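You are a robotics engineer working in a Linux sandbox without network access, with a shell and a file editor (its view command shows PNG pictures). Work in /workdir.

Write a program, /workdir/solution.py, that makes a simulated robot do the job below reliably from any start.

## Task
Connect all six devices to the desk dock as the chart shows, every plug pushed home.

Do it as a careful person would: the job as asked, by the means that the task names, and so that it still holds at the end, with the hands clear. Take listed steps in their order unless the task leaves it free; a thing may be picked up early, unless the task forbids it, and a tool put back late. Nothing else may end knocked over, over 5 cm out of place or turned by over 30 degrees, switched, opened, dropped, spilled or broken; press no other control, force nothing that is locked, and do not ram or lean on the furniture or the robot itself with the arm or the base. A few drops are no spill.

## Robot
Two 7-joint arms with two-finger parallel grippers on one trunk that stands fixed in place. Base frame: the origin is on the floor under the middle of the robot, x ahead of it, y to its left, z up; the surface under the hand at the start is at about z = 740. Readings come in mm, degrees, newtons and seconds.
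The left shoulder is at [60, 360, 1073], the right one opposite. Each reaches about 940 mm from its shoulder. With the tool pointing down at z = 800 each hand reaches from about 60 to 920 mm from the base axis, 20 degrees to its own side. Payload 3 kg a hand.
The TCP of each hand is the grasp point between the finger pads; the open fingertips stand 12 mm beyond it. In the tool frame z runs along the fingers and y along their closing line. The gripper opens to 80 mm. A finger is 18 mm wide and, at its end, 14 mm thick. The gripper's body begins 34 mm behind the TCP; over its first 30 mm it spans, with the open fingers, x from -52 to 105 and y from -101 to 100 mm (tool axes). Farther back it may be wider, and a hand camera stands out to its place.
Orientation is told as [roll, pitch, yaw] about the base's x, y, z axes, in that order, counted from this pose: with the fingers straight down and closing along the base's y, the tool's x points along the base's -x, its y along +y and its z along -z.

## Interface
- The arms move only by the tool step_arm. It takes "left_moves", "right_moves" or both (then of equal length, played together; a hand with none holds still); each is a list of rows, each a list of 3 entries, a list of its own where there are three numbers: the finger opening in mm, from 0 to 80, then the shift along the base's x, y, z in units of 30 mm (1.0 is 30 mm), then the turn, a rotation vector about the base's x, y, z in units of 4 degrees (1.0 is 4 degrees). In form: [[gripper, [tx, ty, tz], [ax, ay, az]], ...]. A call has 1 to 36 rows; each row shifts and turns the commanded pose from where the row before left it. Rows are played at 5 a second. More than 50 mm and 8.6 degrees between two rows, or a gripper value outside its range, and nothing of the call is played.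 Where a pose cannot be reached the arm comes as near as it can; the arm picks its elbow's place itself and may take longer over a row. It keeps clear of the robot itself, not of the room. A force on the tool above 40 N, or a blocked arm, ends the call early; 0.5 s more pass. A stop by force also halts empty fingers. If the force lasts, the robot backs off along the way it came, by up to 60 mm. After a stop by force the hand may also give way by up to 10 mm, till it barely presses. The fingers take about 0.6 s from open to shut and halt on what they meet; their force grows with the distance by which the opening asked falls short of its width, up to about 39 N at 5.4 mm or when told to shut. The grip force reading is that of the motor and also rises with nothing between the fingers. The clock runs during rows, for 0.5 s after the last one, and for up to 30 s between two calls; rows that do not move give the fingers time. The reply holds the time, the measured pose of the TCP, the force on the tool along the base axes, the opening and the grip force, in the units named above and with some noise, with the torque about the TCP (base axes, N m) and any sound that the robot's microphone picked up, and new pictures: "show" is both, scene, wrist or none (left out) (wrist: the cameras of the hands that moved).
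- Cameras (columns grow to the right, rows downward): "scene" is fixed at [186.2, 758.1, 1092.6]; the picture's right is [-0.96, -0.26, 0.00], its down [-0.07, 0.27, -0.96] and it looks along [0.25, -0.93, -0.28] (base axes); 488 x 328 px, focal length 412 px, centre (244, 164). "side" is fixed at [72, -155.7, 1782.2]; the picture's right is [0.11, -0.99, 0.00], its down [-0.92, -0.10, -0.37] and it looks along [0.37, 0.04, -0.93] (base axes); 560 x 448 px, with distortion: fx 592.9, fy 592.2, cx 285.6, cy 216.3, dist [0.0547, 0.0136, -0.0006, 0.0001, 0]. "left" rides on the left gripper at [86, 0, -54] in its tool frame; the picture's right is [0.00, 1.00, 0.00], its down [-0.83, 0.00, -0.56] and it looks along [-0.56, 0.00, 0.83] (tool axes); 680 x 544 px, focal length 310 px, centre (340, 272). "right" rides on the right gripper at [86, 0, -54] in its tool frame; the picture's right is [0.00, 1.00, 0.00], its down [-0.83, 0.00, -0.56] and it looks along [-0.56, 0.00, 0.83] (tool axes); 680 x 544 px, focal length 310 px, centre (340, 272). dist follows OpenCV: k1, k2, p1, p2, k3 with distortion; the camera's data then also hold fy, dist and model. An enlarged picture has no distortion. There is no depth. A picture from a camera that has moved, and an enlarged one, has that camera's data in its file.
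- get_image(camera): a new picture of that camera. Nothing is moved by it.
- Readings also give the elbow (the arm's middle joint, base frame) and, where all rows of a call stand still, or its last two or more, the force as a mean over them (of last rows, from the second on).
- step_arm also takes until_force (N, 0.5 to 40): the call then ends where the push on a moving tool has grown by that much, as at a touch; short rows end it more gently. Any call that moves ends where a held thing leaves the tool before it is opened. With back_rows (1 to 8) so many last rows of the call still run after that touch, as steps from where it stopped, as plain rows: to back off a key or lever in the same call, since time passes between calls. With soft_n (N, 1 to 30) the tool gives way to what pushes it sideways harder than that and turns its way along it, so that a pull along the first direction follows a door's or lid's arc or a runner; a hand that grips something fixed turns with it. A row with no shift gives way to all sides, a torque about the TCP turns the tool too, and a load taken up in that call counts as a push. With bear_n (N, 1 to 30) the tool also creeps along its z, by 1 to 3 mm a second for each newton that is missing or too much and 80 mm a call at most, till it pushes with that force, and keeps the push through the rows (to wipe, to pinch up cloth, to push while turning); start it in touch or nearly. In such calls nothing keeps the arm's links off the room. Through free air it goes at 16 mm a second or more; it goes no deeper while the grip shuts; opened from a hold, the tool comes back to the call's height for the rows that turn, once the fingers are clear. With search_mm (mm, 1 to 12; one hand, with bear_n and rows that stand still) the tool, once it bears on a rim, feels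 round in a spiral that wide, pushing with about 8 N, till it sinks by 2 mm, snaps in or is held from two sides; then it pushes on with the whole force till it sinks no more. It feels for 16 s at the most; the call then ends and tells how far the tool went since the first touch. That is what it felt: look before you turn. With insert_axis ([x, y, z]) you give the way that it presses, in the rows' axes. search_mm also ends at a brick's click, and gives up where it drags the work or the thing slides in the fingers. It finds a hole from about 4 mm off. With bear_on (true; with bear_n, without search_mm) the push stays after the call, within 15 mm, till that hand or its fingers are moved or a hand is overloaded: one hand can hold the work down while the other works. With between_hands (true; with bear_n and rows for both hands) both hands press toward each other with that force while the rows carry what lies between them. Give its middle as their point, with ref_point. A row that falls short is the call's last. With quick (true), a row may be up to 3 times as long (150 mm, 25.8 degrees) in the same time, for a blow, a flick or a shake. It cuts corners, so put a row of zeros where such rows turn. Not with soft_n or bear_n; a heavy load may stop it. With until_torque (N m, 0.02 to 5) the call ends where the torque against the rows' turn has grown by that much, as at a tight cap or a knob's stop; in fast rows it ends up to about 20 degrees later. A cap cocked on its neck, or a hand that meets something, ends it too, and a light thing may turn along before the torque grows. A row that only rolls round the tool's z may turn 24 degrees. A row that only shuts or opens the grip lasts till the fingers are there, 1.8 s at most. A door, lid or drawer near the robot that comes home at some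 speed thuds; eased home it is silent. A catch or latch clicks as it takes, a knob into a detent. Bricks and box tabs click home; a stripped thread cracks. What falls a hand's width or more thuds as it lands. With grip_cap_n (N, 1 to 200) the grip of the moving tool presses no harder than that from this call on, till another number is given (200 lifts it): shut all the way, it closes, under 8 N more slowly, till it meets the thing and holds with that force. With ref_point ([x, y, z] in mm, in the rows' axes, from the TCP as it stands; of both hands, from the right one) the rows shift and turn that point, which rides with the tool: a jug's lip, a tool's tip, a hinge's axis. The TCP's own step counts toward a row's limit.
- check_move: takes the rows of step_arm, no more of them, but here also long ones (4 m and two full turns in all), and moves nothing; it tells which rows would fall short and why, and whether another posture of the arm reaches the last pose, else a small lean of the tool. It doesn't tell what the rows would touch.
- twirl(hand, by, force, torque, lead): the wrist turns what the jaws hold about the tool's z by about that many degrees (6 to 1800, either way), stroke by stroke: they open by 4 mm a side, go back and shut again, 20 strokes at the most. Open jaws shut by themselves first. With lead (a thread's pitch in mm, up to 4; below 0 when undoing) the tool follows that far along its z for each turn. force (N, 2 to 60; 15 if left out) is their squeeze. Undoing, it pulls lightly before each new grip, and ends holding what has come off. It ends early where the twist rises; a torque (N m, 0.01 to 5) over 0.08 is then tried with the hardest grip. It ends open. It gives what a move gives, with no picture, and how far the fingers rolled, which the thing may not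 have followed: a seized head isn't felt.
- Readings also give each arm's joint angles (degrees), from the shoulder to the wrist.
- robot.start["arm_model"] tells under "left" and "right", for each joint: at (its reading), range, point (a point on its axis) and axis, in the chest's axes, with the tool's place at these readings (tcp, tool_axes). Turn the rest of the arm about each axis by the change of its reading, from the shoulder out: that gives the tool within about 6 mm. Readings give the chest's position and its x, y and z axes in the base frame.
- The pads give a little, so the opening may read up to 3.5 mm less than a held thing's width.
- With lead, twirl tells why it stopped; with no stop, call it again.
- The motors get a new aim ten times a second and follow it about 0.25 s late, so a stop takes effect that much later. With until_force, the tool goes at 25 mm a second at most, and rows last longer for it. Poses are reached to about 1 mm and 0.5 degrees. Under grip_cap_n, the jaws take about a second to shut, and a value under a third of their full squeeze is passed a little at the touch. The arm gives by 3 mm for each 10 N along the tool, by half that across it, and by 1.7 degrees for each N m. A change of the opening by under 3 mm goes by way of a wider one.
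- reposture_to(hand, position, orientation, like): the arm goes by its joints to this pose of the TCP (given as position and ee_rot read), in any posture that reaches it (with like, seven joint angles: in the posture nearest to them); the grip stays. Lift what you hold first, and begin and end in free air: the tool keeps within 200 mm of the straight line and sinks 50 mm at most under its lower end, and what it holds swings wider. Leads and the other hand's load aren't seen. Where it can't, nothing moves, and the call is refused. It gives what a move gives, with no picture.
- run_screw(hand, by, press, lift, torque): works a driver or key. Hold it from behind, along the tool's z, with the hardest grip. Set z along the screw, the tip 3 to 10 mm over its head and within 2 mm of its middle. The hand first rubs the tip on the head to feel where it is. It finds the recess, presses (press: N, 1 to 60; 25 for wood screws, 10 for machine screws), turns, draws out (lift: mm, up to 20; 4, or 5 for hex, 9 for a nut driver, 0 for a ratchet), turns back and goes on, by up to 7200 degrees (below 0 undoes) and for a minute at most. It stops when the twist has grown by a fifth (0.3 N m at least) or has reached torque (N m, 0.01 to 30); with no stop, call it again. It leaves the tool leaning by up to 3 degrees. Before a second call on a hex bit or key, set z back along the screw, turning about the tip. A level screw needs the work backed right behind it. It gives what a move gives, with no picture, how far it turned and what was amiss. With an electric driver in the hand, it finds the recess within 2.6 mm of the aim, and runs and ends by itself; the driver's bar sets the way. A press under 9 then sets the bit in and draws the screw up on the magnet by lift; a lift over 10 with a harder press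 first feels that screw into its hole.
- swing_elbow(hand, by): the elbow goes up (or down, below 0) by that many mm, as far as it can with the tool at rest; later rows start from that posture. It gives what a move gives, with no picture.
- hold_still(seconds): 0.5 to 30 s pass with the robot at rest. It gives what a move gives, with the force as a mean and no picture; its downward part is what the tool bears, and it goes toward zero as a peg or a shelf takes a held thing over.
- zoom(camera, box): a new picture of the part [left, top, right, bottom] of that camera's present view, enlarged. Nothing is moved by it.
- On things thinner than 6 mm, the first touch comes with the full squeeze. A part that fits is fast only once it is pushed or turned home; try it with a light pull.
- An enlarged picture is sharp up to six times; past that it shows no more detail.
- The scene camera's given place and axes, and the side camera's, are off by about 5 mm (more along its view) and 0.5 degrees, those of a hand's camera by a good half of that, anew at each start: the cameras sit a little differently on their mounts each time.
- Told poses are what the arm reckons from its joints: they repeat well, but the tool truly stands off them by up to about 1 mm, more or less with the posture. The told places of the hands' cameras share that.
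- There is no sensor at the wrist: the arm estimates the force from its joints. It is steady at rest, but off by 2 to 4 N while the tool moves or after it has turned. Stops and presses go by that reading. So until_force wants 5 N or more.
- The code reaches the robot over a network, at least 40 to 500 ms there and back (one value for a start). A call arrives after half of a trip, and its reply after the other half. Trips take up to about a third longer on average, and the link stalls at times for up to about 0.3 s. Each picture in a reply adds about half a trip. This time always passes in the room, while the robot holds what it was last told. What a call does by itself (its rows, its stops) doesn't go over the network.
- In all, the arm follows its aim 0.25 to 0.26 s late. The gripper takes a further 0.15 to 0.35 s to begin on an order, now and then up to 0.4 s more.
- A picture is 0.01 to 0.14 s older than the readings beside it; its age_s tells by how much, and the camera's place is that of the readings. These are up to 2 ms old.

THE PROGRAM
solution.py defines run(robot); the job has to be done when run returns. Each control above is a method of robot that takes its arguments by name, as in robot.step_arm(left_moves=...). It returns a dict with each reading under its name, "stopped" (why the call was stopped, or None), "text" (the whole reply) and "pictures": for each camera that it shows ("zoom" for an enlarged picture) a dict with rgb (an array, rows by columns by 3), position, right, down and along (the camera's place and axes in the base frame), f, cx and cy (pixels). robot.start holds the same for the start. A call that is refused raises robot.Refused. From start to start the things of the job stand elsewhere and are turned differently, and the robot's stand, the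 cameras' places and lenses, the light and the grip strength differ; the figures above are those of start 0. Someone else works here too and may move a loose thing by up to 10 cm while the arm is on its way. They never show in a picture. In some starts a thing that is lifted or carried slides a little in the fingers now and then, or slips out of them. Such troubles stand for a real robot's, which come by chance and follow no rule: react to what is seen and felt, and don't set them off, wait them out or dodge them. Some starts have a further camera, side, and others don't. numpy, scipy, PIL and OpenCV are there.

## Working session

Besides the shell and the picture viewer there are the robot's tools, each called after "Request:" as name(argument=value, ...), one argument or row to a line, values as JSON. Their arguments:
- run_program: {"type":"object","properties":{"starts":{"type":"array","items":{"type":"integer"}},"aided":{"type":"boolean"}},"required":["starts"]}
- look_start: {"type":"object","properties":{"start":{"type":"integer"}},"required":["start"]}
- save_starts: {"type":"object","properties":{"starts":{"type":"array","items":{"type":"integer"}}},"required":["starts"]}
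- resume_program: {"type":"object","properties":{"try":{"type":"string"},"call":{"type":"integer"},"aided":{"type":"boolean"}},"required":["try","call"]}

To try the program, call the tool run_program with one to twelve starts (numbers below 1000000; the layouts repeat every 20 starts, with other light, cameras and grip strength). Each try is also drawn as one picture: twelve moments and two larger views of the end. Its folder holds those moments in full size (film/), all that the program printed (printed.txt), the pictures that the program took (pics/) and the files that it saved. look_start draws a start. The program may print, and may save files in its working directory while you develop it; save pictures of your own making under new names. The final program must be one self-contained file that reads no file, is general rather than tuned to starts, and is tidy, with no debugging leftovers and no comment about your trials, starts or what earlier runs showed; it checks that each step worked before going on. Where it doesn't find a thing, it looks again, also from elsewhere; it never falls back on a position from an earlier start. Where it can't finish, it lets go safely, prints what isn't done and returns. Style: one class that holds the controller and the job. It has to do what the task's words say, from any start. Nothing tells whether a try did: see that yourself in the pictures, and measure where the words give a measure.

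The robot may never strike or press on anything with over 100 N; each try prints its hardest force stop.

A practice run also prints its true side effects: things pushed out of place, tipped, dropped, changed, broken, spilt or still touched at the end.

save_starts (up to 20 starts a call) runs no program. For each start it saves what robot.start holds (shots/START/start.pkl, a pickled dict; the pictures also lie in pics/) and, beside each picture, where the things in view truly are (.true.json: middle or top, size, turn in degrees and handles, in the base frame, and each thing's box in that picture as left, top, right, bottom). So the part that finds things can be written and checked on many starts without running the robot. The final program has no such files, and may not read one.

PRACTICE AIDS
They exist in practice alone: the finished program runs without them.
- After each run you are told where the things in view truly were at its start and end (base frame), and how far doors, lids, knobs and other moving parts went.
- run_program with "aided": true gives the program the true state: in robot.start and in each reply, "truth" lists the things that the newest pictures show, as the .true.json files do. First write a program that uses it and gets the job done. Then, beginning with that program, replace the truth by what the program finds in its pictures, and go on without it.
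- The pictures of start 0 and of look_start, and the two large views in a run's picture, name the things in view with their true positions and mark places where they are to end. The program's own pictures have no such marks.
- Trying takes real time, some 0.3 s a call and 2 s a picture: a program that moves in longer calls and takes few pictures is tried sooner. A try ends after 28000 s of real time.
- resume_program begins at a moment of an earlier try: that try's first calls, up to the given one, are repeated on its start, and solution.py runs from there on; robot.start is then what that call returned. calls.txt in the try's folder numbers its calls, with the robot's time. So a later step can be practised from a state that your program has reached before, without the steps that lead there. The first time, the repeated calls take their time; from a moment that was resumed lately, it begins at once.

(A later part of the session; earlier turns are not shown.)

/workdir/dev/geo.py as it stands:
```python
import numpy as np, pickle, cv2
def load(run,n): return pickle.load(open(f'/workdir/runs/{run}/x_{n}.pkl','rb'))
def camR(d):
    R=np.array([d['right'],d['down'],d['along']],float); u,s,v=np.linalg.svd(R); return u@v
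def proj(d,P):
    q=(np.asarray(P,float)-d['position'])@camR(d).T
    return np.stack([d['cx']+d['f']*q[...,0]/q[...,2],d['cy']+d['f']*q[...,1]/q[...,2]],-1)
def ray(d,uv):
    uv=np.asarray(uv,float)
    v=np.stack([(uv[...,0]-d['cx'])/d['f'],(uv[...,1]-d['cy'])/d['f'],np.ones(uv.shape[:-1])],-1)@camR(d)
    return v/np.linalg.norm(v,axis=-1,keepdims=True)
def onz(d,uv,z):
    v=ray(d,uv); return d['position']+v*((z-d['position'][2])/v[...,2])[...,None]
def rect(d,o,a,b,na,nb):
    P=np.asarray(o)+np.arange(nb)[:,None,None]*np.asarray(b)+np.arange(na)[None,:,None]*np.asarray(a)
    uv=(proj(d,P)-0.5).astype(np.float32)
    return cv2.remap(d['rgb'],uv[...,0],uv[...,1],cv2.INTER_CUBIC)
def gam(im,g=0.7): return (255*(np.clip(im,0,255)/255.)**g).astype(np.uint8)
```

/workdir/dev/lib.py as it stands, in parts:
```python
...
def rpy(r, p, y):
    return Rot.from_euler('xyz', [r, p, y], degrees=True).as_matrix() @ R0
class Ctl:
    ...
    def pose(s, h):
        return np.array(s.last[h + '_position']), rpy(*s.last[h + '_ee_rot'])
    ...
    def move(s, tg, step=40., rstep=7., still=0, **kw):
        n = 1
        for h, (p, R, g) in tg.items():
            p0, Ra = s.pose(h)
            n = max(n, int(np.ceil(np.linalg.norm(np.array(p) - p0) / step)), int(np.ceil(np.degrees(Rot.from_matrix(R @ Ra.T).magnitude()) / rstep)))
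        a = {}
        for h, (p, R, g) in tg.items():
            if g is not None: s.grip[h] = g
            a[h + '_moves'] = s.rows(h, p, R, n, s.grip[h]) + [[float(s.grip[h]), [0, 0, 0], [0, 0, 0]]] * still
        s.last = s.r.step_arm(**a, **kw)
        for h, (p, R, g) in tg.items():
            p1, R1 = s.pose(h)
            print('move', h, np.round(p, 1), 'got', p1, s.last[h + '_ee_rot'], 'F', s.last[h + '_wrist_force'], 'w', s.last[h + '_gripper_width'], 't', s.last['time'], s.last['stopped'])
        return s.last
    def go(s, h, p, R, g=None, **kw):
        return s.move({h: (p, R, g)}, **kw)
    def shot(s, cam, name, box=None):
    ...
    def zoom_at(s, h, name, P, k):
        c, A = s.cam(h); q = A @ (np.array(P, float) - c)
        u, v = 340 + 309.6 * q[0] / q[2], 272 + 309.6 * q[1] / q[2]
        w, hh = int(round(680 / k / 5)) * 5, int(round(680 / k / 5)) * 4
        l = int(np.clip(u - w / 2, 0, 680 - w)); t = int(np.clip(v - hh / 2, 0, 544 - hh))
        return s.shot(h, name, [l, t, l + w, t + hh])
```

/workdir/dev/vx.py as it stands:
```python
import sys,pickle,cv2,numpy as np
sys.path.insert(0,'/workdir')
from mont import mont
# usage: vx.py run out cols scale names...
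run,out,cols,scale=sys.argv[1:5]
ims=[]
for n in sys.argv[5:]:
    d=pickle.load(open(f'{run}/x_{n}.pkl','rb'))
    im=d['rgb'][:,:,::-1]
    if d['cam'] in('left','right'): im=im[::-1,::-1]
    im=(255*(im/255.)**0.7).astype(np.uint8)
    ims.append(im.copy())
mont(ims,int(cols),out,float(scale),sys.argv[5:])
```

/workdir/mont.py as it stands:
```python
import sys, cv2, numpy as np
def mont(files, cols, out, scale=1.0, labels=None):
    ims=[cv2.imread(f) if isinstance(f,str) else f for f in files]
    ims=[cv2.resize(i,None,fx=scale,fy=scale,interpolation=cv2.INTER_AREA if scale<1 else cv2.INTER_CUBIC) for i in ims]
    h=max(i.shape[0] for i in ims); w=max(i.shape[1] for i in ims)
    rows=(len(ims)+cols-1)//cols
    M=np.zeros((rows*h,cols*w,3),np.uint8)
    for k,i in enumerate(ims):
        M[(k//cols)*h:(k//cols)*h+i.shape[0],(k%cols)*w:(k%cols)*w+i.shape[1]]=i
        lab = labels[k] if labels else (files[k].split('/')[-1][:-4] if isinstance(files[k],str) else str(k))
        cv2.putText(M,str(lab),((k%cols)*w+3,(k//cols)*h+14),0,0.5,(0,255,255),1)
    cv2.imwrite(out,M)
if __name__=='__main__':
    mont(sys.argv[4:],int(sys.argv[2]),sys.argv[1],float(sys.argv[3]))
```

View /workdir/v/a.png

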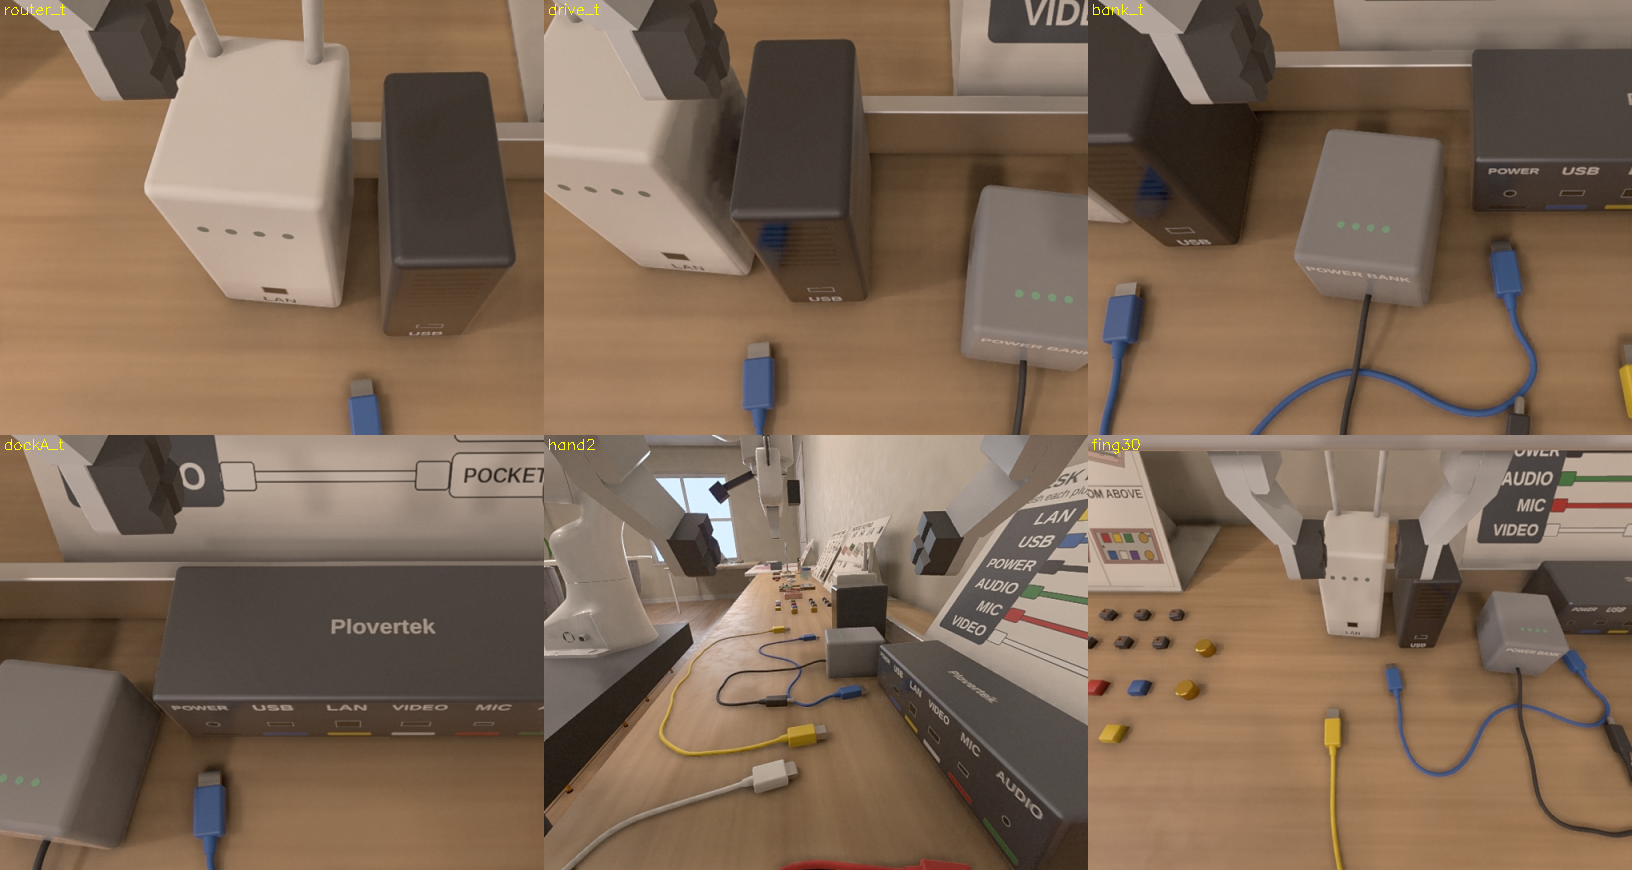

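```bash
cd /workdir; python3 - <<'EOF'
s=open('dev/lib.py').read()
s=s.replace("""s.last['time'], s.last['stopped'])
""","""s.last['time'], s.last['stopped'], 'q', s.last[h + '_joint angles'])
            if np.linalg.norm(p1 - p) > 4 and not s.last['stopped']: print(s.last['text'])
""")
open('dev/lib.py','w').write(s)
EOF
cat > dev/e3.py <<'EOF'
def run(robot):
    c = Ctl(robot)
    D = rpy(0,0,0); T = rpy(0,-15,0)
    c.move({'left': ([480, 80, 900], D, 20), 'right': ([480, -250, 950], D, 80)})
    S = rpy(0, -32, 90)
    c.go('right', [480, -130, 930], S, still=2)
    c.shot('right', 'hand2')
    c.zoom_at('right', 'hand2z', [470, 80, 940], 2.5)
    c.zoom_at('right', 'hand2f', [480, 80, 905], 6)
    c.go('left', [480, 60, 900], rpy(0,0,90), 14, still=2)
    c.zoom_at('right', 'hand3z', [480, 60, 940], 2)
    c.zoom_at('right', 'hand3f', [480, 60, 905], 6)
    c.move({'left': ([480, 300, 950], D, 80), 'right': ([480, -250, 950], D, 80)})
    c.go('right', [472, -130, 800], T)
    c.go('right', [430, -400, 950], D)
    c.go('right', [515, -510, 960], rpy(0, 10, 0))
    c.go('right', [480, -250, 950], D)
    for h, n, x, y, a in (('left','yel',421,336,3), ('left','blu',483,267,7), ('left','bla',415,36,-8), ('right','gre',490,-294,8), ('right','red',449,-388,-16), ('right','whi',410,-77,9)):
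        c.go(h, [x - 10, y, 900], rpy(0, 0, a))
        c.go(h, [x - 10, y, 800], rpy(0, 25, a), still=2) if x < 430 else c.go(h, [x - 40, y, 800], rpy(0, 0, a), still=2)
        c.zoom_at(h, n + '_top', [x, y, 745], 4)
        c.go(h, [x - 30, y, 900], rpy(0, 0, a))
        if n == 'bla': c.go(h, [480, 300, 950], D)
EOF
cat dev/lib.py dev/e3.py > solution.py
```

```text
(no output)
```

Request:
run_program(
  starts=[1],
)

```text
start 1: the program ran to its end; ended at 54 s after 38 calls; force stops 0; side effects: none; picture: runs/004_start1/film.png
truly, at the start (base frame, mm): yellow lead middle [307.0, 144.0, 742.0]; yellow plug middle [443.0, -34.0, 747.0], turned -86.0 degrees; yellow plug middle [421.0, 336.0, 747.0], turned -87.0 degrees; blue lead middle [430.0, 151.0, 742.0]; blue plug middle [511.0, 38.0, 745.0], turned -83.0 degrees; blue plug middle [483.0, 267.0, 745.0], turned -83.0 degrees; black lead middle [388.0, 102.0, 744.0]; black plug middle [415.0, 36.0, 746.0], turned -98.0 degrees; green lead middle [418.0, -257.0, 743.0]; green plug middle [477.0, -202.0, 745.0], turned -82.0 degrees; green plug middle [490.0, -294.0, 745.0], turned -82.0 degrees; red lead middle [392.0, -251.0, 742.0]; red plug middle [513.0, -166.0, 745.0], turned -106.0 degrees; red plug middle [449.0, -388.0, 745.0], turned -106.0 degrees; white lead middle [318.0, -281.0, 742.0]; white plug middle [410.0, -77.0, 745.0], turned -81.0 degrees
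truly, at the end (base frame, mm): yellow lead middle [307.0, 144.0, 742.0]; yellow plug middle [443.0, -34.0, 747.0], turned -86.0 degrees; yellow plug middle [421.0, 336.0, 747.0], turned -87.0 degrees; blue lead middle [430.0, 151.0, 742.0]; blue plug middle [511.0, 38.0, 745.0], turned -83.0 degrees; blue plug middle [483.0, 267.0, 745.0], turned -83.0 degrees; black lead middle [388.0, 102.0, 744.0]; black plug middle [415.0, 36.0, 746.0], turned -98.0 degrees; green lead middle [418.0, -257.0, 743.0]; green plug middle [477.0, -202.0, 745.0], turned -82.0 degrees; green plug middle [490.0, -294.0, 745.0], turned -82.0 degrees; red lead middle [392.0, -251.0, 742.0]; red plug middle [513.0, -166.0, 745.0], turned -106.0 degrees; red plug middle [449.0, -388.0, 745.0], turned -106.0 degrees; white lead middle [318.0, -281.0, 742.0]; white plug middle [410.0, -77.0, 745.0], turned -81.0 degrees
0 t 26.1 None q [44.2, -24.3, -47.8, 166.5, -32.6, 34.7, 29.8]
move left [473 267 900] got [473.5 267.8 899.7] [0.1, 0.2, 7.0] F [1.0, 0.0, 1.0] w 80.0 t 28.1 None q [62.4, -4.4, -50.8, 151.5, -6.6, 31.6, 24.3]
move left [443 267 800] got [443.  266.2 799.9] [0.1, 0.2, 6.9] F [1.4, -0.4, 1.2] w 80.0 t 30.5 None q [56.5, 15.7, -35.1, 154.1, 34.8, 15.9, -4.4]
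move left [453 267 900] got [452.8 266.6 900. ] [-0.2, 0.0, 7.1] F [0.6, 0.2, 0.9] w 80.0 t 31.9 None q [66.2, -10.0, -55.5, 155.1, -15.5, 31.4, 31.5]
move left [405  36 900] got [404.3  35.8 899.9] [0.3, -0.1, -8.3] F [-1.1, -1.2, 2.3] w 80.0 t 33.8 None q [80.7, 5.2, -36.8, 142.4, 5.2, 33.7, 31.4]
move left [405  36 800] got [405.   36.4 800.3] [-0.1, 24.7, -7.9] F [-0.3, -0.2, -2.0] w 80.0 t 35.6 None q [69.2, 29.7, -29.5, 124.6, 33.3, 56.4, 7.1]
move left [385  36 900] got [385.7  35.  899.9] [-0.1, 0.1, -7.8] F [-0.6, -1.3, -0.1] w 80.0 t 37.3 None q [85.4, 3.0, -40.1, 145.0, 3.8, 32.8, 34.3]
move left [480 300 950] got [479.7 301.1 950.4] [-0.2, 0.3, -0.2] F [-0.3, 1.1, 1.2] w 80.0 t 39.5 None q [64.9, -18.4, -58.7, 149.1, -22.8, 43.2, 24.4]
move right [ 480 -294  900] got [ 479.8 -294.4  900.3] [0.0, -0.1, 8.4] F [0.1, -1.8, 0.5] w 80.0 t 40.7 None q [2.7, -2.8, 6.3, 151.6, 0.5, 31.1, 0.2]
move right [ 450 -294  800] got [ 449.5 -293.4  799.5] [-0.1, 0.0, 7.9] F [0.0, 0.0, -1.1] w 80.0 t 42.3 None q [3.9, 12.1, 4.7, 155.9, -5.3, 12.1, 5.7]
move right [ 460 -294  900] got [ 460.6 -294.   900.3] [-0.1, -0.1, 7.9] F [0.5, -3.0, 0.3] w 80.0 t 43.7 None q [2.5, -5.7, 7.1, 155.0, 1.2, 30.6, 0.7]
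move right [ 439 -388  900] got [ 438.4 -387.7  900.3] [0.3, -0.1, -15.9] F [1.5, -0.3, -2.1] w 80.0 t 45.2 None q [-5.4, -9.8, 1.3, 159.8, 1.1, 29.9, 10.8]
move right [ 409 -388  800] got [ 409.5 -388.7  799.4] [-0.2, -0.1, -15.8] F [1.1, -0.6, -0.3] w 80.0 t 46.8 None q [-4.7, 7.9, -0.2, 163.7, -1.1, 8.3, 12.0]
move right [ 419 -388  900] got [ 419.5 -388.1  900.2] [0.2, 0.2, -16.3] F [-0.8, 0.1, -0.3] w 80.0 t 48.2 None q [-4.7, -12.9, 0.2, 163.0, 0.5, 30.0, 11.4]
move right [400 -77 900] got [400.1 -76.2 900.4] [-0.5, 0.2, 8.9] F [-0.3, -1.9, -0.5] w 80.0 t 50.5 None q [16.6, 0.0, 23.3, 147.8, -0.6, 32.6, 31.6]
move right [400 -77 800] got [400.2 -77.8 799.3] [0.5, 24.7, 9.4] F [1.2, -1.6, -0.5] w 80.0 t 52.3 None q [14.2, 24.2, 21.2, 132.1, 3.4, 47.4, 23.3]
move right [380 -77 900] got [379.6 -77.3 900.4] [0.1, -0.2, 8.7] F [-0.2, -2.2, -1.7] w 80.0 t 54.0 None q [17.6, -2.9, 24.3, 151.3, 2.3, 31.0, 31.2]
```

```bash
cd /workdir; head -n 60 runs/004_start1/printed.txt | cut -c1-420 | grep -v "_wrist\|_gripper\|_grasp\|chest"; python3 dev/vx.py runs/004_start1 v/a.png 2 1 hand2z hand2f hand3z hand3f;  python3 dev/vx.py runs/004_start1 v/b.png 3 0.8 yel_top blu_top bla_top gre_top red_top whi_top
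```

```text
move left [480  80 900] got [479.   79.9 899.4] [0.1, 0.0, 0.0] F [1.5, 0.6, 1.7] w 19.7 t 1.8 None q [20.7, 8.7, 12.8, 136.4, -3.5, 35.2, 36.3]
move right [ 480 -250  950] got [ 479.  -250.1  949.7] [-0.1, -0.1, 0.0] F [1.3, -1.2, -1.3] w 80.0 t 1.8 None q [6.1, -8.5, 8.7, 148.4, 1.9, 39.9, 13.3]
move right [ 480 -130  930] got [ 481.  -130.2  930. ] [0.0, -32.0, 90.1] F [-1.4, -7.6, 0.9] w 80.0 t 5.7 None q [24.7, -0.1, -0.9, 144.6, 56.7, 35.4, -113.7]
{'stopped': None, 'text': 'taken', 'taken': ''} {'position': array([ 481.5, -232.1,  931.1]), 'right': array([-1.0e+00, -2.2e-03, -7.0e-04]), 'down': array([-0.0016,  0.4045,  0.9146]), 'along': array([-0.0017,  0.9146, -0.4045]), 'f': 309.6, 'cx': 340.0, 'cy': 272.0, 'age_s': 0.047, 'rgb': (544, 680, 3)}
{'stopped': None, 'text': '2.52 times; it has an f, cx and cy of its own', '2.52 times; it has an f, cx and cy of its own': ''} {'position': array([ 481.5, -232.1,  931.1]), 'right': array([-1.e+00, -2.e-03, -6.e-04]), 'down': array([-0.0014,  0.4046,  0.9146]), 'along': array([-0.0016,  0.9145, -0.4046]), 'f': 779.7, 'cx': 312.3, 'cy': -100.7, 'age_s': 0.042, 'rgb': (544, 680, 3)}
{'stopped': None, 'text': '5.91 times; it has an f, cx and cy of its own', '5.91 times; it has an f, cx and cy of its own': ''} {'position': array([ 481.4, -232.1,  931.1]), 'right': array([-1.0e+00, -1.9e-03, -6.0e-04]), 'down': array([-0.0013,  0.4047,  0.9145]), 'along': array([-0.0015,  0.9145, -0.4047]), 'f': 1830.7, 'cx': 337.0, 'cy': -360.7, 'age_s': 0.018, 'rgb': (544, 680, 3)}
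move left [480  60 900] got [479.8  60.4 899.6] [0.2, 0.1, 89.8] F [4.8, 2.4, -0.9] w 13.6 t 10.1 None q [65.5, 11.6, -29.6, 133.9, 10.0, 36.4, 118.1]
move left [480 300 950] got [480.2 300.1 950.5] [-0.5, -0.1, 0.2] F [0.3, -0.2, 2.0] w 80.0 t 13.9 None q [51.4, -13.9, -44.7, 149.9, -14.3, 40.8, 18.7]
move right [ 480 -250  950] got [ 480.2 -249.3  950.4] [0.2, 0.2, -0.2] F [1.3, -3.2, -1.0] w 80.0 t 13.9 None q [6.5, -8.4, 8.3, 148.1, 2.3, 40.3, 13.2]
move right [ 472 -130  800] got [ 470.8 -129.4  799.7] [-0.5, -15.1, 0.4] F [0.3, -1.1, -1.3] w 80.0 t 15.6 None q [32.8, 20.2, -9.4, 144.1, -54.4, 4.0, 77.9]
move right [ 430 -400  950] got [ 430.8 -399.3  950.2] [0.3, -0.1, -0.1] F [1.9, -1.4, -0.7] w 80.0 t 17.8 None q [-5.3, -19.1, -0.9, 159.2, 0.0, 39.8, -6.1]
move right [ 515 -510  960] got [ 514.6 -510.7  959.9] [0.1, 10.0, 0.0] F [0.4, -1.1, -1.1] w 80.0 t 19.3 None q [-10.4, 2.0, -7.1, 132.1, -3.2, 55.6, -15.5]
move right [ 480 -250  950] got [ 480.3 -250.3  949.8] [-0.2, 0.1, -0.4] F [-0.6, -2.0, -1.0] w 80.0 t 21.3 None q [4.9, -8.3, 10.0, 148.0, 1.9, 40.3, 13.7]
move left [411 336 900] got [411.6 336.  899.6] [-0.1, 0.0, 2.8] F [-0.4, 0.2, 2.4] w 80.0 t 22.5 None q [42.2, -18.4, -43.7, 163.7, -24.0, 32.0, 23.5]
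move left [411 336 800] got [410.1 335.9 799.8] [0.2, 24.9, 3.0] F [-0.7, 1.1, 0.5] w 80.0 t 24.4 None q [52.4, 20.3, -45.4, 146.4, 24.4, 47.4, -12.4]
move left [391 336 900] got [390.6 336.9 900.7] [0.1, -0.1, 3.1] F [-1.2, -1.5, 0.4] w 80.0 t 26.1 None q [44.2, -24.3, -47.8, 166.5, -32.6, 34.7, 29.8]
move left [473 267 900] got [473.5 267.8 899.7] [0.1, 0.2, 7.0] F [1.0, 0.0, 1.0] w 80.0 t 28.1 None q [62.4, -4.4, -50.8, 151.5, -6.6, 31.6, 24.3]
move left [443 267 800] got [443.  266.2 799.9] [0.1, 0.2, 6.9] F [1.4, -0.4, 1.2] w 80.0 t 30.5 None q [56.5, 15.7, -35.1, 154.1, 34.8, 15.9, -4.4]
move left [453 267 900] got [452.8 266.6 900. ] [-0.2, 0.0, 7.1] F [0.6, 0.2, 0.9] w 80.0 t 31.9 None q [66.2, -10.0, -55.5, 155.1, -15.5, 31.4, 31.5]
move left [405  36 900] got [404.3  35.8 899.9] [0.3, -0.1, -8.3] F [-1.1, -1.2, 2.3] w 80.0 t 33.8 None q [80.7, 5.2, -36.8, 142.4, 5.2, 33.7, 31.4]
move left [405  36 800] got [405.   36.4 800.3] [-0.1, 24.7, -7.9] F [-0.3, -0.2, -2.0] w 80.0 t 35.6 None q [69.2, 29.7, -29.5, 124.6, 33.3, 56.4, 7.1]
move left [385  36 900] got [385.7  35.  899.9] [-0.1, 0.1, -7.8] F [-0.6, -1.3, -0.1] w 80.0 t 37.3 None q [85.4, 3.0, -40.1, 145.0, 3.8, 32.8, 34.3]
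move left [480 300 950] got [479.7 301.1 950.4] [-0.2, 0.3, -0.2] F [-0.3, 1.1, 1.2] w 80.0 t 39.5 None q [64.9, -18.4, -58.7, 149.1, -22.8, 43.2, 24.4]
move right [ 480 -294  900] got [ 479.8 -294.4  900.3] [0.0, -0.1, 8.4] F [0.1, -1.8, 0.5] w 80.0 t 40.7 None q [2.7, -2.8, 6.3, 151.6, 0.5, 31.1, 0.2]
move right [ 450 -294  800] got [ 449.5 -293.4  799.5] [-0.1, 0.0, 7.9] F [0.0, 0.0, -1.1] w 80.0 t 42.3 None q [3.9, 12.1, 4.7, 155.9, -5.3, 12.1, 5.7]
move right [ 460 -294  900] got [ 460.6 -294.   900.3] [-0.1, -0.1, 7.9] F [0.5, -3.0, 0.3] w 80.0 t 43.7 None q [2.5, -5.7, 7.1, 155.0, 1.2, 30.6, 0.7]
move right [ 439 -388  900] got [ 438.4 -387.7  900.3] [0.3, -0.1, -15.9] F [1.5, -0.3, -2.1] w 80.0 t 45.2 None q [-5.4, -9.8, 1.3, 159.8, 1.1, 29.9, 10.8]
move right [ 409 -388  800] got [ 409.5 -388.7  799.4] [-0.2, -0.1, -15.8] F [1.1, -0.6, -0.3] w 80.0 t 46.8 None q [-4.7, 7.9, -0.2, 163.7, -1.1, 8.3, 12.0]
move right [ 419 -388  900] got [ 419.5 -388.1  900.2] [0.2, 0.2, -16.3] F [-0.8, 0.1, -0.3] w 80.0 t 48.2 None q [-4.7, -12.9, 0.2, 163.0, 0.5, 30.0, 11.4]
move right [400 -77 900] got [400.1 -76.2 900.4] [-0.5, 0.2, 8.9] F [-0.3, -1.9, -0.5] w 80.0 t 50.5 None q [16.6, 0.0, 23.3, 147.8, -0.6, 32.6, 31.6]
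move right [400 -77 800] got [400.2 -77.8 799.3] [0.5, 24.7, 9.4] F [1.2, -1.6, -0.5] w 80.0 t 52.3 None q [14.2, 24.2, 21.2, 132.1, 3.4, 47.4, 23.3]
move right [380 -77 900] got [379.6 -77.3 900.4] [0.1, -0.2, 8.7] F [-0.2, -2.2, -1.7] w 80.0 t 54.0 None q [17.6, -2.9, 24.3, 151.3, 2.3, 31.0, 31.2]
```

View /workdir/v/a.png

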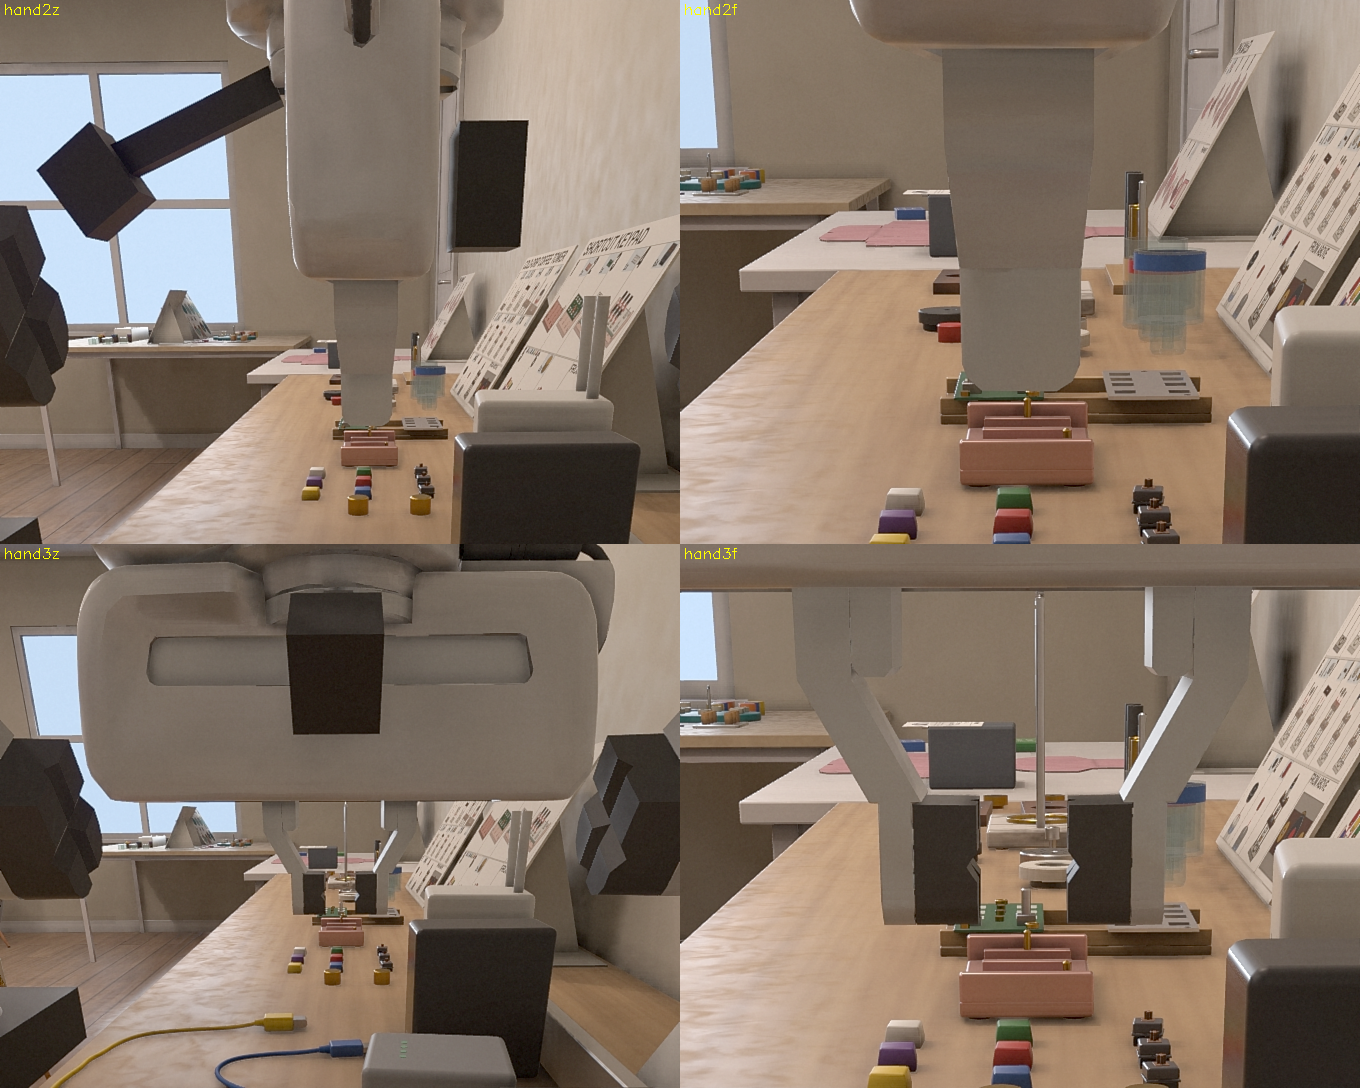

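View /workdir/v/b.png

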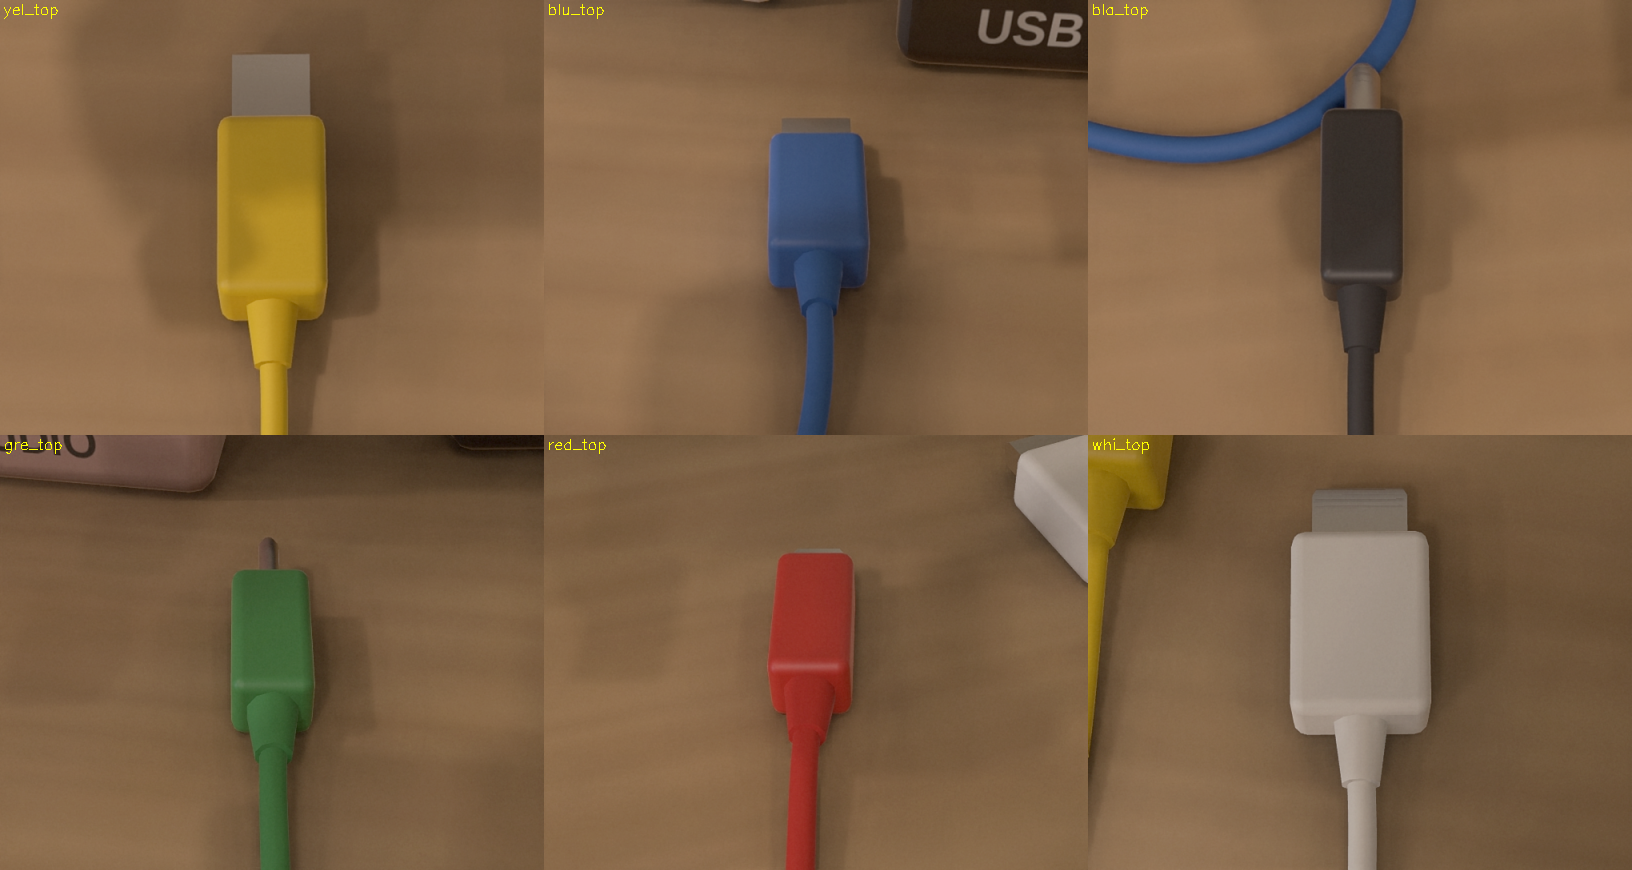

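```bash
cd /workdir; cat > dev/ba.py <<'EOF'
import sys,glob,itertools; sys.path.insert(0,'/workdir/dev')
from geo import *
from scipy.optimize import least_squares
from scipy.spatial.transform import Rotation as Rot
def corr(d,x):
    e=dict(d); A=camR(d); e['position']=np.array(d['position'])+x[:3]@A
    A2=Rot.from_rotvec(x[3:6],degrees=True).as_matrix()@A
    e['right'],e['down'],e['along']=A2
    return e
def calib(ds):
    sift=cv2.SIFT_create(3000,contrastThreshold=0.015)
    F=[]
    for d in ds:
        g=cv2.cvtColor(d['rgb'],cv2.COLOR_RGB2GRAY); k,de=sift.detectAndCompute(g,None)
        F.append((np.array([p.pt for p in k])+0.5-0.25,de))
    M=[]
    bf=cv2.BFMatcher()
    def res(a,b,ua,ub):
        ra,rb=ray(a,ua),ray(b,ub); t=b['position']-a['position']
        n=np.cross(ra,rb); nn=np.linalg.norm(n,axis=1)
        dist=(n@t)/nn
        sa=np.einsum('ij,ij->i',np.cross(t,rb),n)/nn**2; sb=np.einsum('ij,ij->i',np.cross(t,ra),n)/nn**2
        return dist/np.hypot(np.hypot(sa/a['f'],sb/b['f']),0.25),sa,sb,dist
    for i,j in itertools.combinations(range(len(ds)),2):
        if np.linalg.norm(ds[i]['position']-ds[j]['position'])<30 or F[i][1] is None or F[j][1] is None or len(F[j][1])<3: continue
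        m=[a for a,b in bf.knnMatch(F[i][1],F[j][1],k=2) if a.distance<0.7*b.distance]
        if len(m)<4: continue
        ua=F[i][0][[a.queryIdx for a in m]]; ub=F[j][0][[a.trainIdx for a in m]]
        r,sa,sb,dist=res(ds[i],ds[j],ua,ub)
        ok=(abs(dist)<4)&(sa>120)&(sb>120)&(sa<600)&(sb<600)
        if ok.sum()>=4: M.append((i,j,ua[ok],ub[ok]))
    def f(x):
        es=[corr(d,x) for d in ds]
        return np.concatenate([res(es[i],es[j],ua,ub)[0]*min(1,(20/len(ua))**.5) for i,j,ua,ub in M]+[x[:3]/3,x[3:]/.3])
    s=least_squares(f,np.zeros(6),loss='cauchy',f_scale=.5)
    print(len(M),len(s.fun),'med',np.median(abs(s.fun)),np.median(abs(f(np.zeros(6)))),np.round(s.x,2),'sd',np.round(np.sqrt(np.diag(np.linalg.inv(s.jac.T@s.jac)))*.5,2))
    return s.x
if __name__=='__main__':
    fs=[f for r in sys.argv[1:] for f in sorted(glob.glob(f'/workdir/runs/{r}/x_*.pkl'))]
    ds=[pickle.load(open(f,'rb')) for f in fs]
    out={h:calib([d for d in ds if d['cam']==h]) for h in('left','right')}
    pickle.dump(out,open('/workdir/dev/cal.pkl','wb'))
EOF
time python3 dev/ba.py 003_start1 004_start1
```

```text
47 864 med 0.1128742724197469 0.21470307050608 [-6.35 -2.59 -2.56  0.09 -0.18  0.02] sd [2.8  0.68 0.57 0.06 0.05 0.03]
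55 753 med 0.14840298176886552 0.7618249655233235 [ 0.35 -1.06  2.05 -0.1  -0.36 -0.31] sd [0.52 0.86 0.49 0.06 0.03 0.04]
real	0m9.059s
user	0m11.641s
sys	0m0.793s
```

```bash
cd /workdir; cat > dev/e4.py <<'EOF'
def run(robot):
    c = Ctl(robot)
    D = rpy(0,0,0)
    c.move({'left': ([520, 330, 1000], D, 80), 'right': ([520, -330, 1000], D, 80)})
    for h, s in (('left', 1), ('right', -1)):
        tgt = np.array([600, 20 * s - 50, 800.])
        k = 0
        for (r, p, y) in [(0, 0, 0), (0, 0, 45), (0, 0, -45), (25, 0, 0), (-25, 0, 0), (0, 25, 0), (0, 25, 60), (0, 25, -60), (0,-10,20), (0,-10,-20)]:
            R = rpy(r, p, y)
            along = R @ np.array([-.5625, 0, .8268])
            cam = tgt - along * 290
            P = cam - R @ np.array([86., 0, -54])
            P[2] = max(P[2], 965)
            c.go(h, P, R, still=2)
            c.zoom_at(h, f'c{h[0]}{k}', tgt, 2); k += 1
        c.go(h, [520, 330 * s, 1000], D)
        for n, x, y in ((('router', 590, 315), ('drive', 580, 233), ('bank', 540, 120)) if s > 0 else (('proj', 570, -465), ('mic', 595, -360), ('spk', 575, -246))):
            for j, (dy, pit, yaw) in enumerate(((0, 25, 0), (90, 0, -25), (-90, 0, 25))):
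                c.go(h, [x - 15 - 50 * (j > 0), y + dy, 975], rpy(0, pit, yaw), still=2)
                c.zoom_at(h, f'{n}{j}', [x, y, 790], 2)
        c.go(h, [450, 330 * s, 900], rpy(0, 20, 0), still=2)
        for w in (80, 40, 16):
            c.go(h, c.pose(h)[0], rpy(0, 20, 0), w, still=4)
            if w == 80:
                c.shot(h, f'f{h[0]}80a', [120, 330, 290, 466]); c.shot(h, f'f{h[0]}80b', [390, 330, 560, 466])
            else:
                c.shot(h, f'f{h[0]}{w}', [225, 330, 455, 514])
        c.go(h, [520, 330 * s, 1000], D, 80)
EOF
cat dev/lib.py dev/e4.py > solution.py
```

```text
(no output)
```

Request:
run_program(
  starts=[1],
)

```text
start 1: the program ran to its end; ended at 136 s after 97 calls; force stops 0; side effects: none; picture: runs/005_start1/film.png
truly, at the start (base frame, mm): yellow lead middle [307.0, 144.0, 742.0]; yellow plug middle [443.0, -34.0, 747.0], turned -86.0 degrees; yellow plug middle [421.0, 336.0, 747.0], turned -87.0 degrees; blue lead middle [430.0, 151.0, 742.0]; blue plug middle [511.0, 38.0, 745.0], turned -83.0 degrees; blue plug middle [483.0, 267.0, 745.0], turned -83.0 degrees; black lead middle [388.0, 102.0, 744.0]; black plug middle [415.0, 36.0, 746.0], turned -98.0 degrees; green lead middle [418.0, -257.0, 743.0]; green plug middle [477.0, -202.0, 745.0], turned -82.0 degrees; green plug middle [490.0, -294.0, 745.0], turned -82.0 degrees; red lead middle [392.0, -251.0, 742.0]; red plug middle [513.0, -166.0, 745.0], turned -106.0 degrees; red plug middle [449.0, -388.0, 745.0], turned -106.0 degrees; white lead middle [318.0, -281.0, 742.0]; white plug middle [410.0, -77.0, 745.0], turned -81.0 degrees
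truly, at the end (base frame, mm): yellow lead middle [307.0, 144.0, 742.0]; yellow plug middle [443.0, -34.0, 747.0], turned -86.0 degrees; yellow plug middle [421.0, 336.0, 747.0], turned -87.0 degrees; blue lead middle [430.0, 151.0, 742.0]; blue plug middle [511.0, 38.0, 745.0], turned -83.0 degrees; blue plug middle [483.0, 267.0, 745.0], turned -83.0 degrees; black lead middle [388.0, 102.0, 744.0]; black plug middle [415.0, 36.0, 746.0], turned -98.0 degrees; green lead middle [418.0, -257.0, 743.0]; green plug middle [477.0, -202.0, 745.0], turned -82.0 degrees; green plug middle [490.0, -294.0, 745.0], turned -82.0 degrees; red lead middle [392.0, -251.0, 742.0]; red plug middle [513.0, -166.0, 745.0], turned -106.0 degrees; red plug middle [449.0, -388.0, 745.0], turned -106.0 degrees; white lead middle [318.0, -281.0, 742.0]; white plug middle [410.0, -77.0, 745.0], turned -81.0 degrees
.4 -33.  969.4] [-0.2, -9.9, -19.8] F [0.1, 0.3, -2.2] w 80.0 t 100.7 None q [18.6, 5.7, 19.9, 129.4, -15.9, 41.3, 69.8]
move right [ 520 -330 1000] got [ 520.2 -330.2 1000.5] [0.6, 0.1, 0.2] F [-0.3, -0.4, -1.4] w 80.0 t 103.2 None q [3.6, -9.3, -0.1, 140.5, 0.8, 48.9, 2.9]
move right [ 555 -465  975] got [ 554.5 -464.8  974.6] [-0.6, 24.9, -0.2] F [1.0, -0.5, -0.8] w 80.0 t 105.1 None q [-3.4, 13.4, -7.1, 113.3, -3.4, 77.8, -9.2]
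move right [ 505 -375  975] got [ 505.4 -374.9  974.7] [0.0, 0.2, -24.9] F [-0.3, 0.2, -2.0] w 80.0 t 107.5 None q [0.8, -9.3, -2.8, 144.8, -0.5, 44.6, 23.4]
move right [ 505 -555  975] got [ 505.1 -554.9  974.6] [0.0, 0.0, 24.8] F [0.4, -3.2, 1.1] w 80.0 t 110.4 None q [-5.6, -3.0, -18.0, 137.4, -1.3, 45.4, -47.4]
move right [ 580 -360  975] got [ 580.3 -359.7  975.6] [-0.1, 24.8, 0.0] F [1.6, 0.3, 1.4] w 80.0 t 112.9 None q [6.1, 16.0, -6.6, 109.3, 1.5, 79.6, -1.2]
move right [ 530 -270  975] got [ 530.3 -270.1  975.3] [0.4, 0.1, -25.0] F [1.7, 1.1, -1.7] w 80.0 t 115.3 None q [12.8, -4.1, -2.1, 138.9, 0.4, 45.1, 35.5]
move right [ 530 -450  975] got [ 529.6 -450.3  975.1] [-0.3, -0.3, 25.0] F [0.9, -3.7, 0.8] w 80.0 t 118.2 None q [4.7, -4.5, -15.5, 139.2, -1.9, 44.7, -34.5]
move right [ 560 -246  975] got [ 560.5 -245.3  974.8] [0.1, 25.4, -0.1] F [1.3, -2.8, -0.1] w 80.0 t 120.7 None q [15.0, 14.9, -4.2, 111.0, 5.9, 79.2, 8.5]
move right [ 510 -156  975] got [ 510.1 -156.4  974.9] [0.2, -0.1, -24.7] F [-0.2, 0.4, -0.5] w 80.0 t 123.2 None q [23.4, -1.7, 0.9, 136.0, 0.1, 45.5, 49.0]
move right [ 510 -336  975] got [ 510.1 -335.6  974.9] [0.0, -0.3, 24.8] F [0.3, -2.0, -1.9] w 80.0 t 126.1 None q [15.5, -8.9, -12.5, 144.2, -2.5, 44.3, -19.9]
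move right [ 450 -330  900] got [ 450.3 -330.   899.9] [-0.1, 20.1, 0.0] F [2.1, -0.6, 0.8] w 80.0 t 128.3 None q [14.8, 1.0, -10.8, 143.2, 1.7, 55.9, 2.7]
move right [ 450.3 -330.   899.9] got [ 450.3 -329.9  900. ] [-0.1, 20.1, 0.0] F [2.0, -1.1, 1.2] w 80.0 t 129.9 None q [14.8, 1.0, -10.8, 143.2, 1.7, 55.9, 2.7]
move right [ 450.3 -329.9  900. ] got [ 450.3 -329.9  900. ] [-0.1, 20.1, 0.0] F [2.0, -1.2, 1.2] w 40.0 t 132.0 None q [14.8, 1.0, -10.8, 143.2, 1.7, 55.9, 2.7]
move right [ 450.3 -329.9  900. ] got [ 450.3 -329.9  900. ] [-0.1, 20.1, 0.0] F [1.7, -1.4, 1.2] w 15.9 t 133.9 None q [14.8, 1.0, -10.8, 143.2, 1.7, 55.9, 2.7]
move right [ 520 -330 1000] got [ 520.4 -330.2 1000.3] [0.2, -0.3, 0.0] F [0.0, -1.7, 0.7] w 80.0 t 136.1 None q [13.9, -9.6, -10.2, 140.8, -2.1, 48.4, 5.2]
```

```bash
cd /workdir; python3 dev/ba.py 003_start1 004_start1 005_start1; python3 dev/ba.py 005_start1;python3 dev/ba.py 003_start1 004_start1 005_start1 >/dev/null; python3 dev/vx.py runs/005_start1 v/a.png 4 0.7 fl80a fl80b fl40 fl16 fr80a fr80b fr40 fr16
```

```text
302 9763 med 0.1317477755056842 0.4368586545583323 [-0.33 -1.54 -4.5  -0.   -0.27  0.17] sd [0.07 0.09 0.07 0.02 0.01 0.01]
253 8364 med 0.137436132575343 0.5635154663051927 [-0.96 -0.6   1.43 -0.11 -0.39 -0.27] sd [0.07 0.1  0.07 0.02 0.01 0.01]
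105 5530 med 0.09773877835826147 0.3650638639263404 [-0.64 -2.1  -4.16  0.1  -0.32  0.16] sd [0.12 0.11 0.14 0.02 0.02 0.01]
87 5435 med 0.11723244480513752 0.4097387103376903 [-0.52 -0.7   1.48 -0.09 -0.32 -0.24] sd [0.13 0.12 0.15 0.02 0.02 0.01]
```

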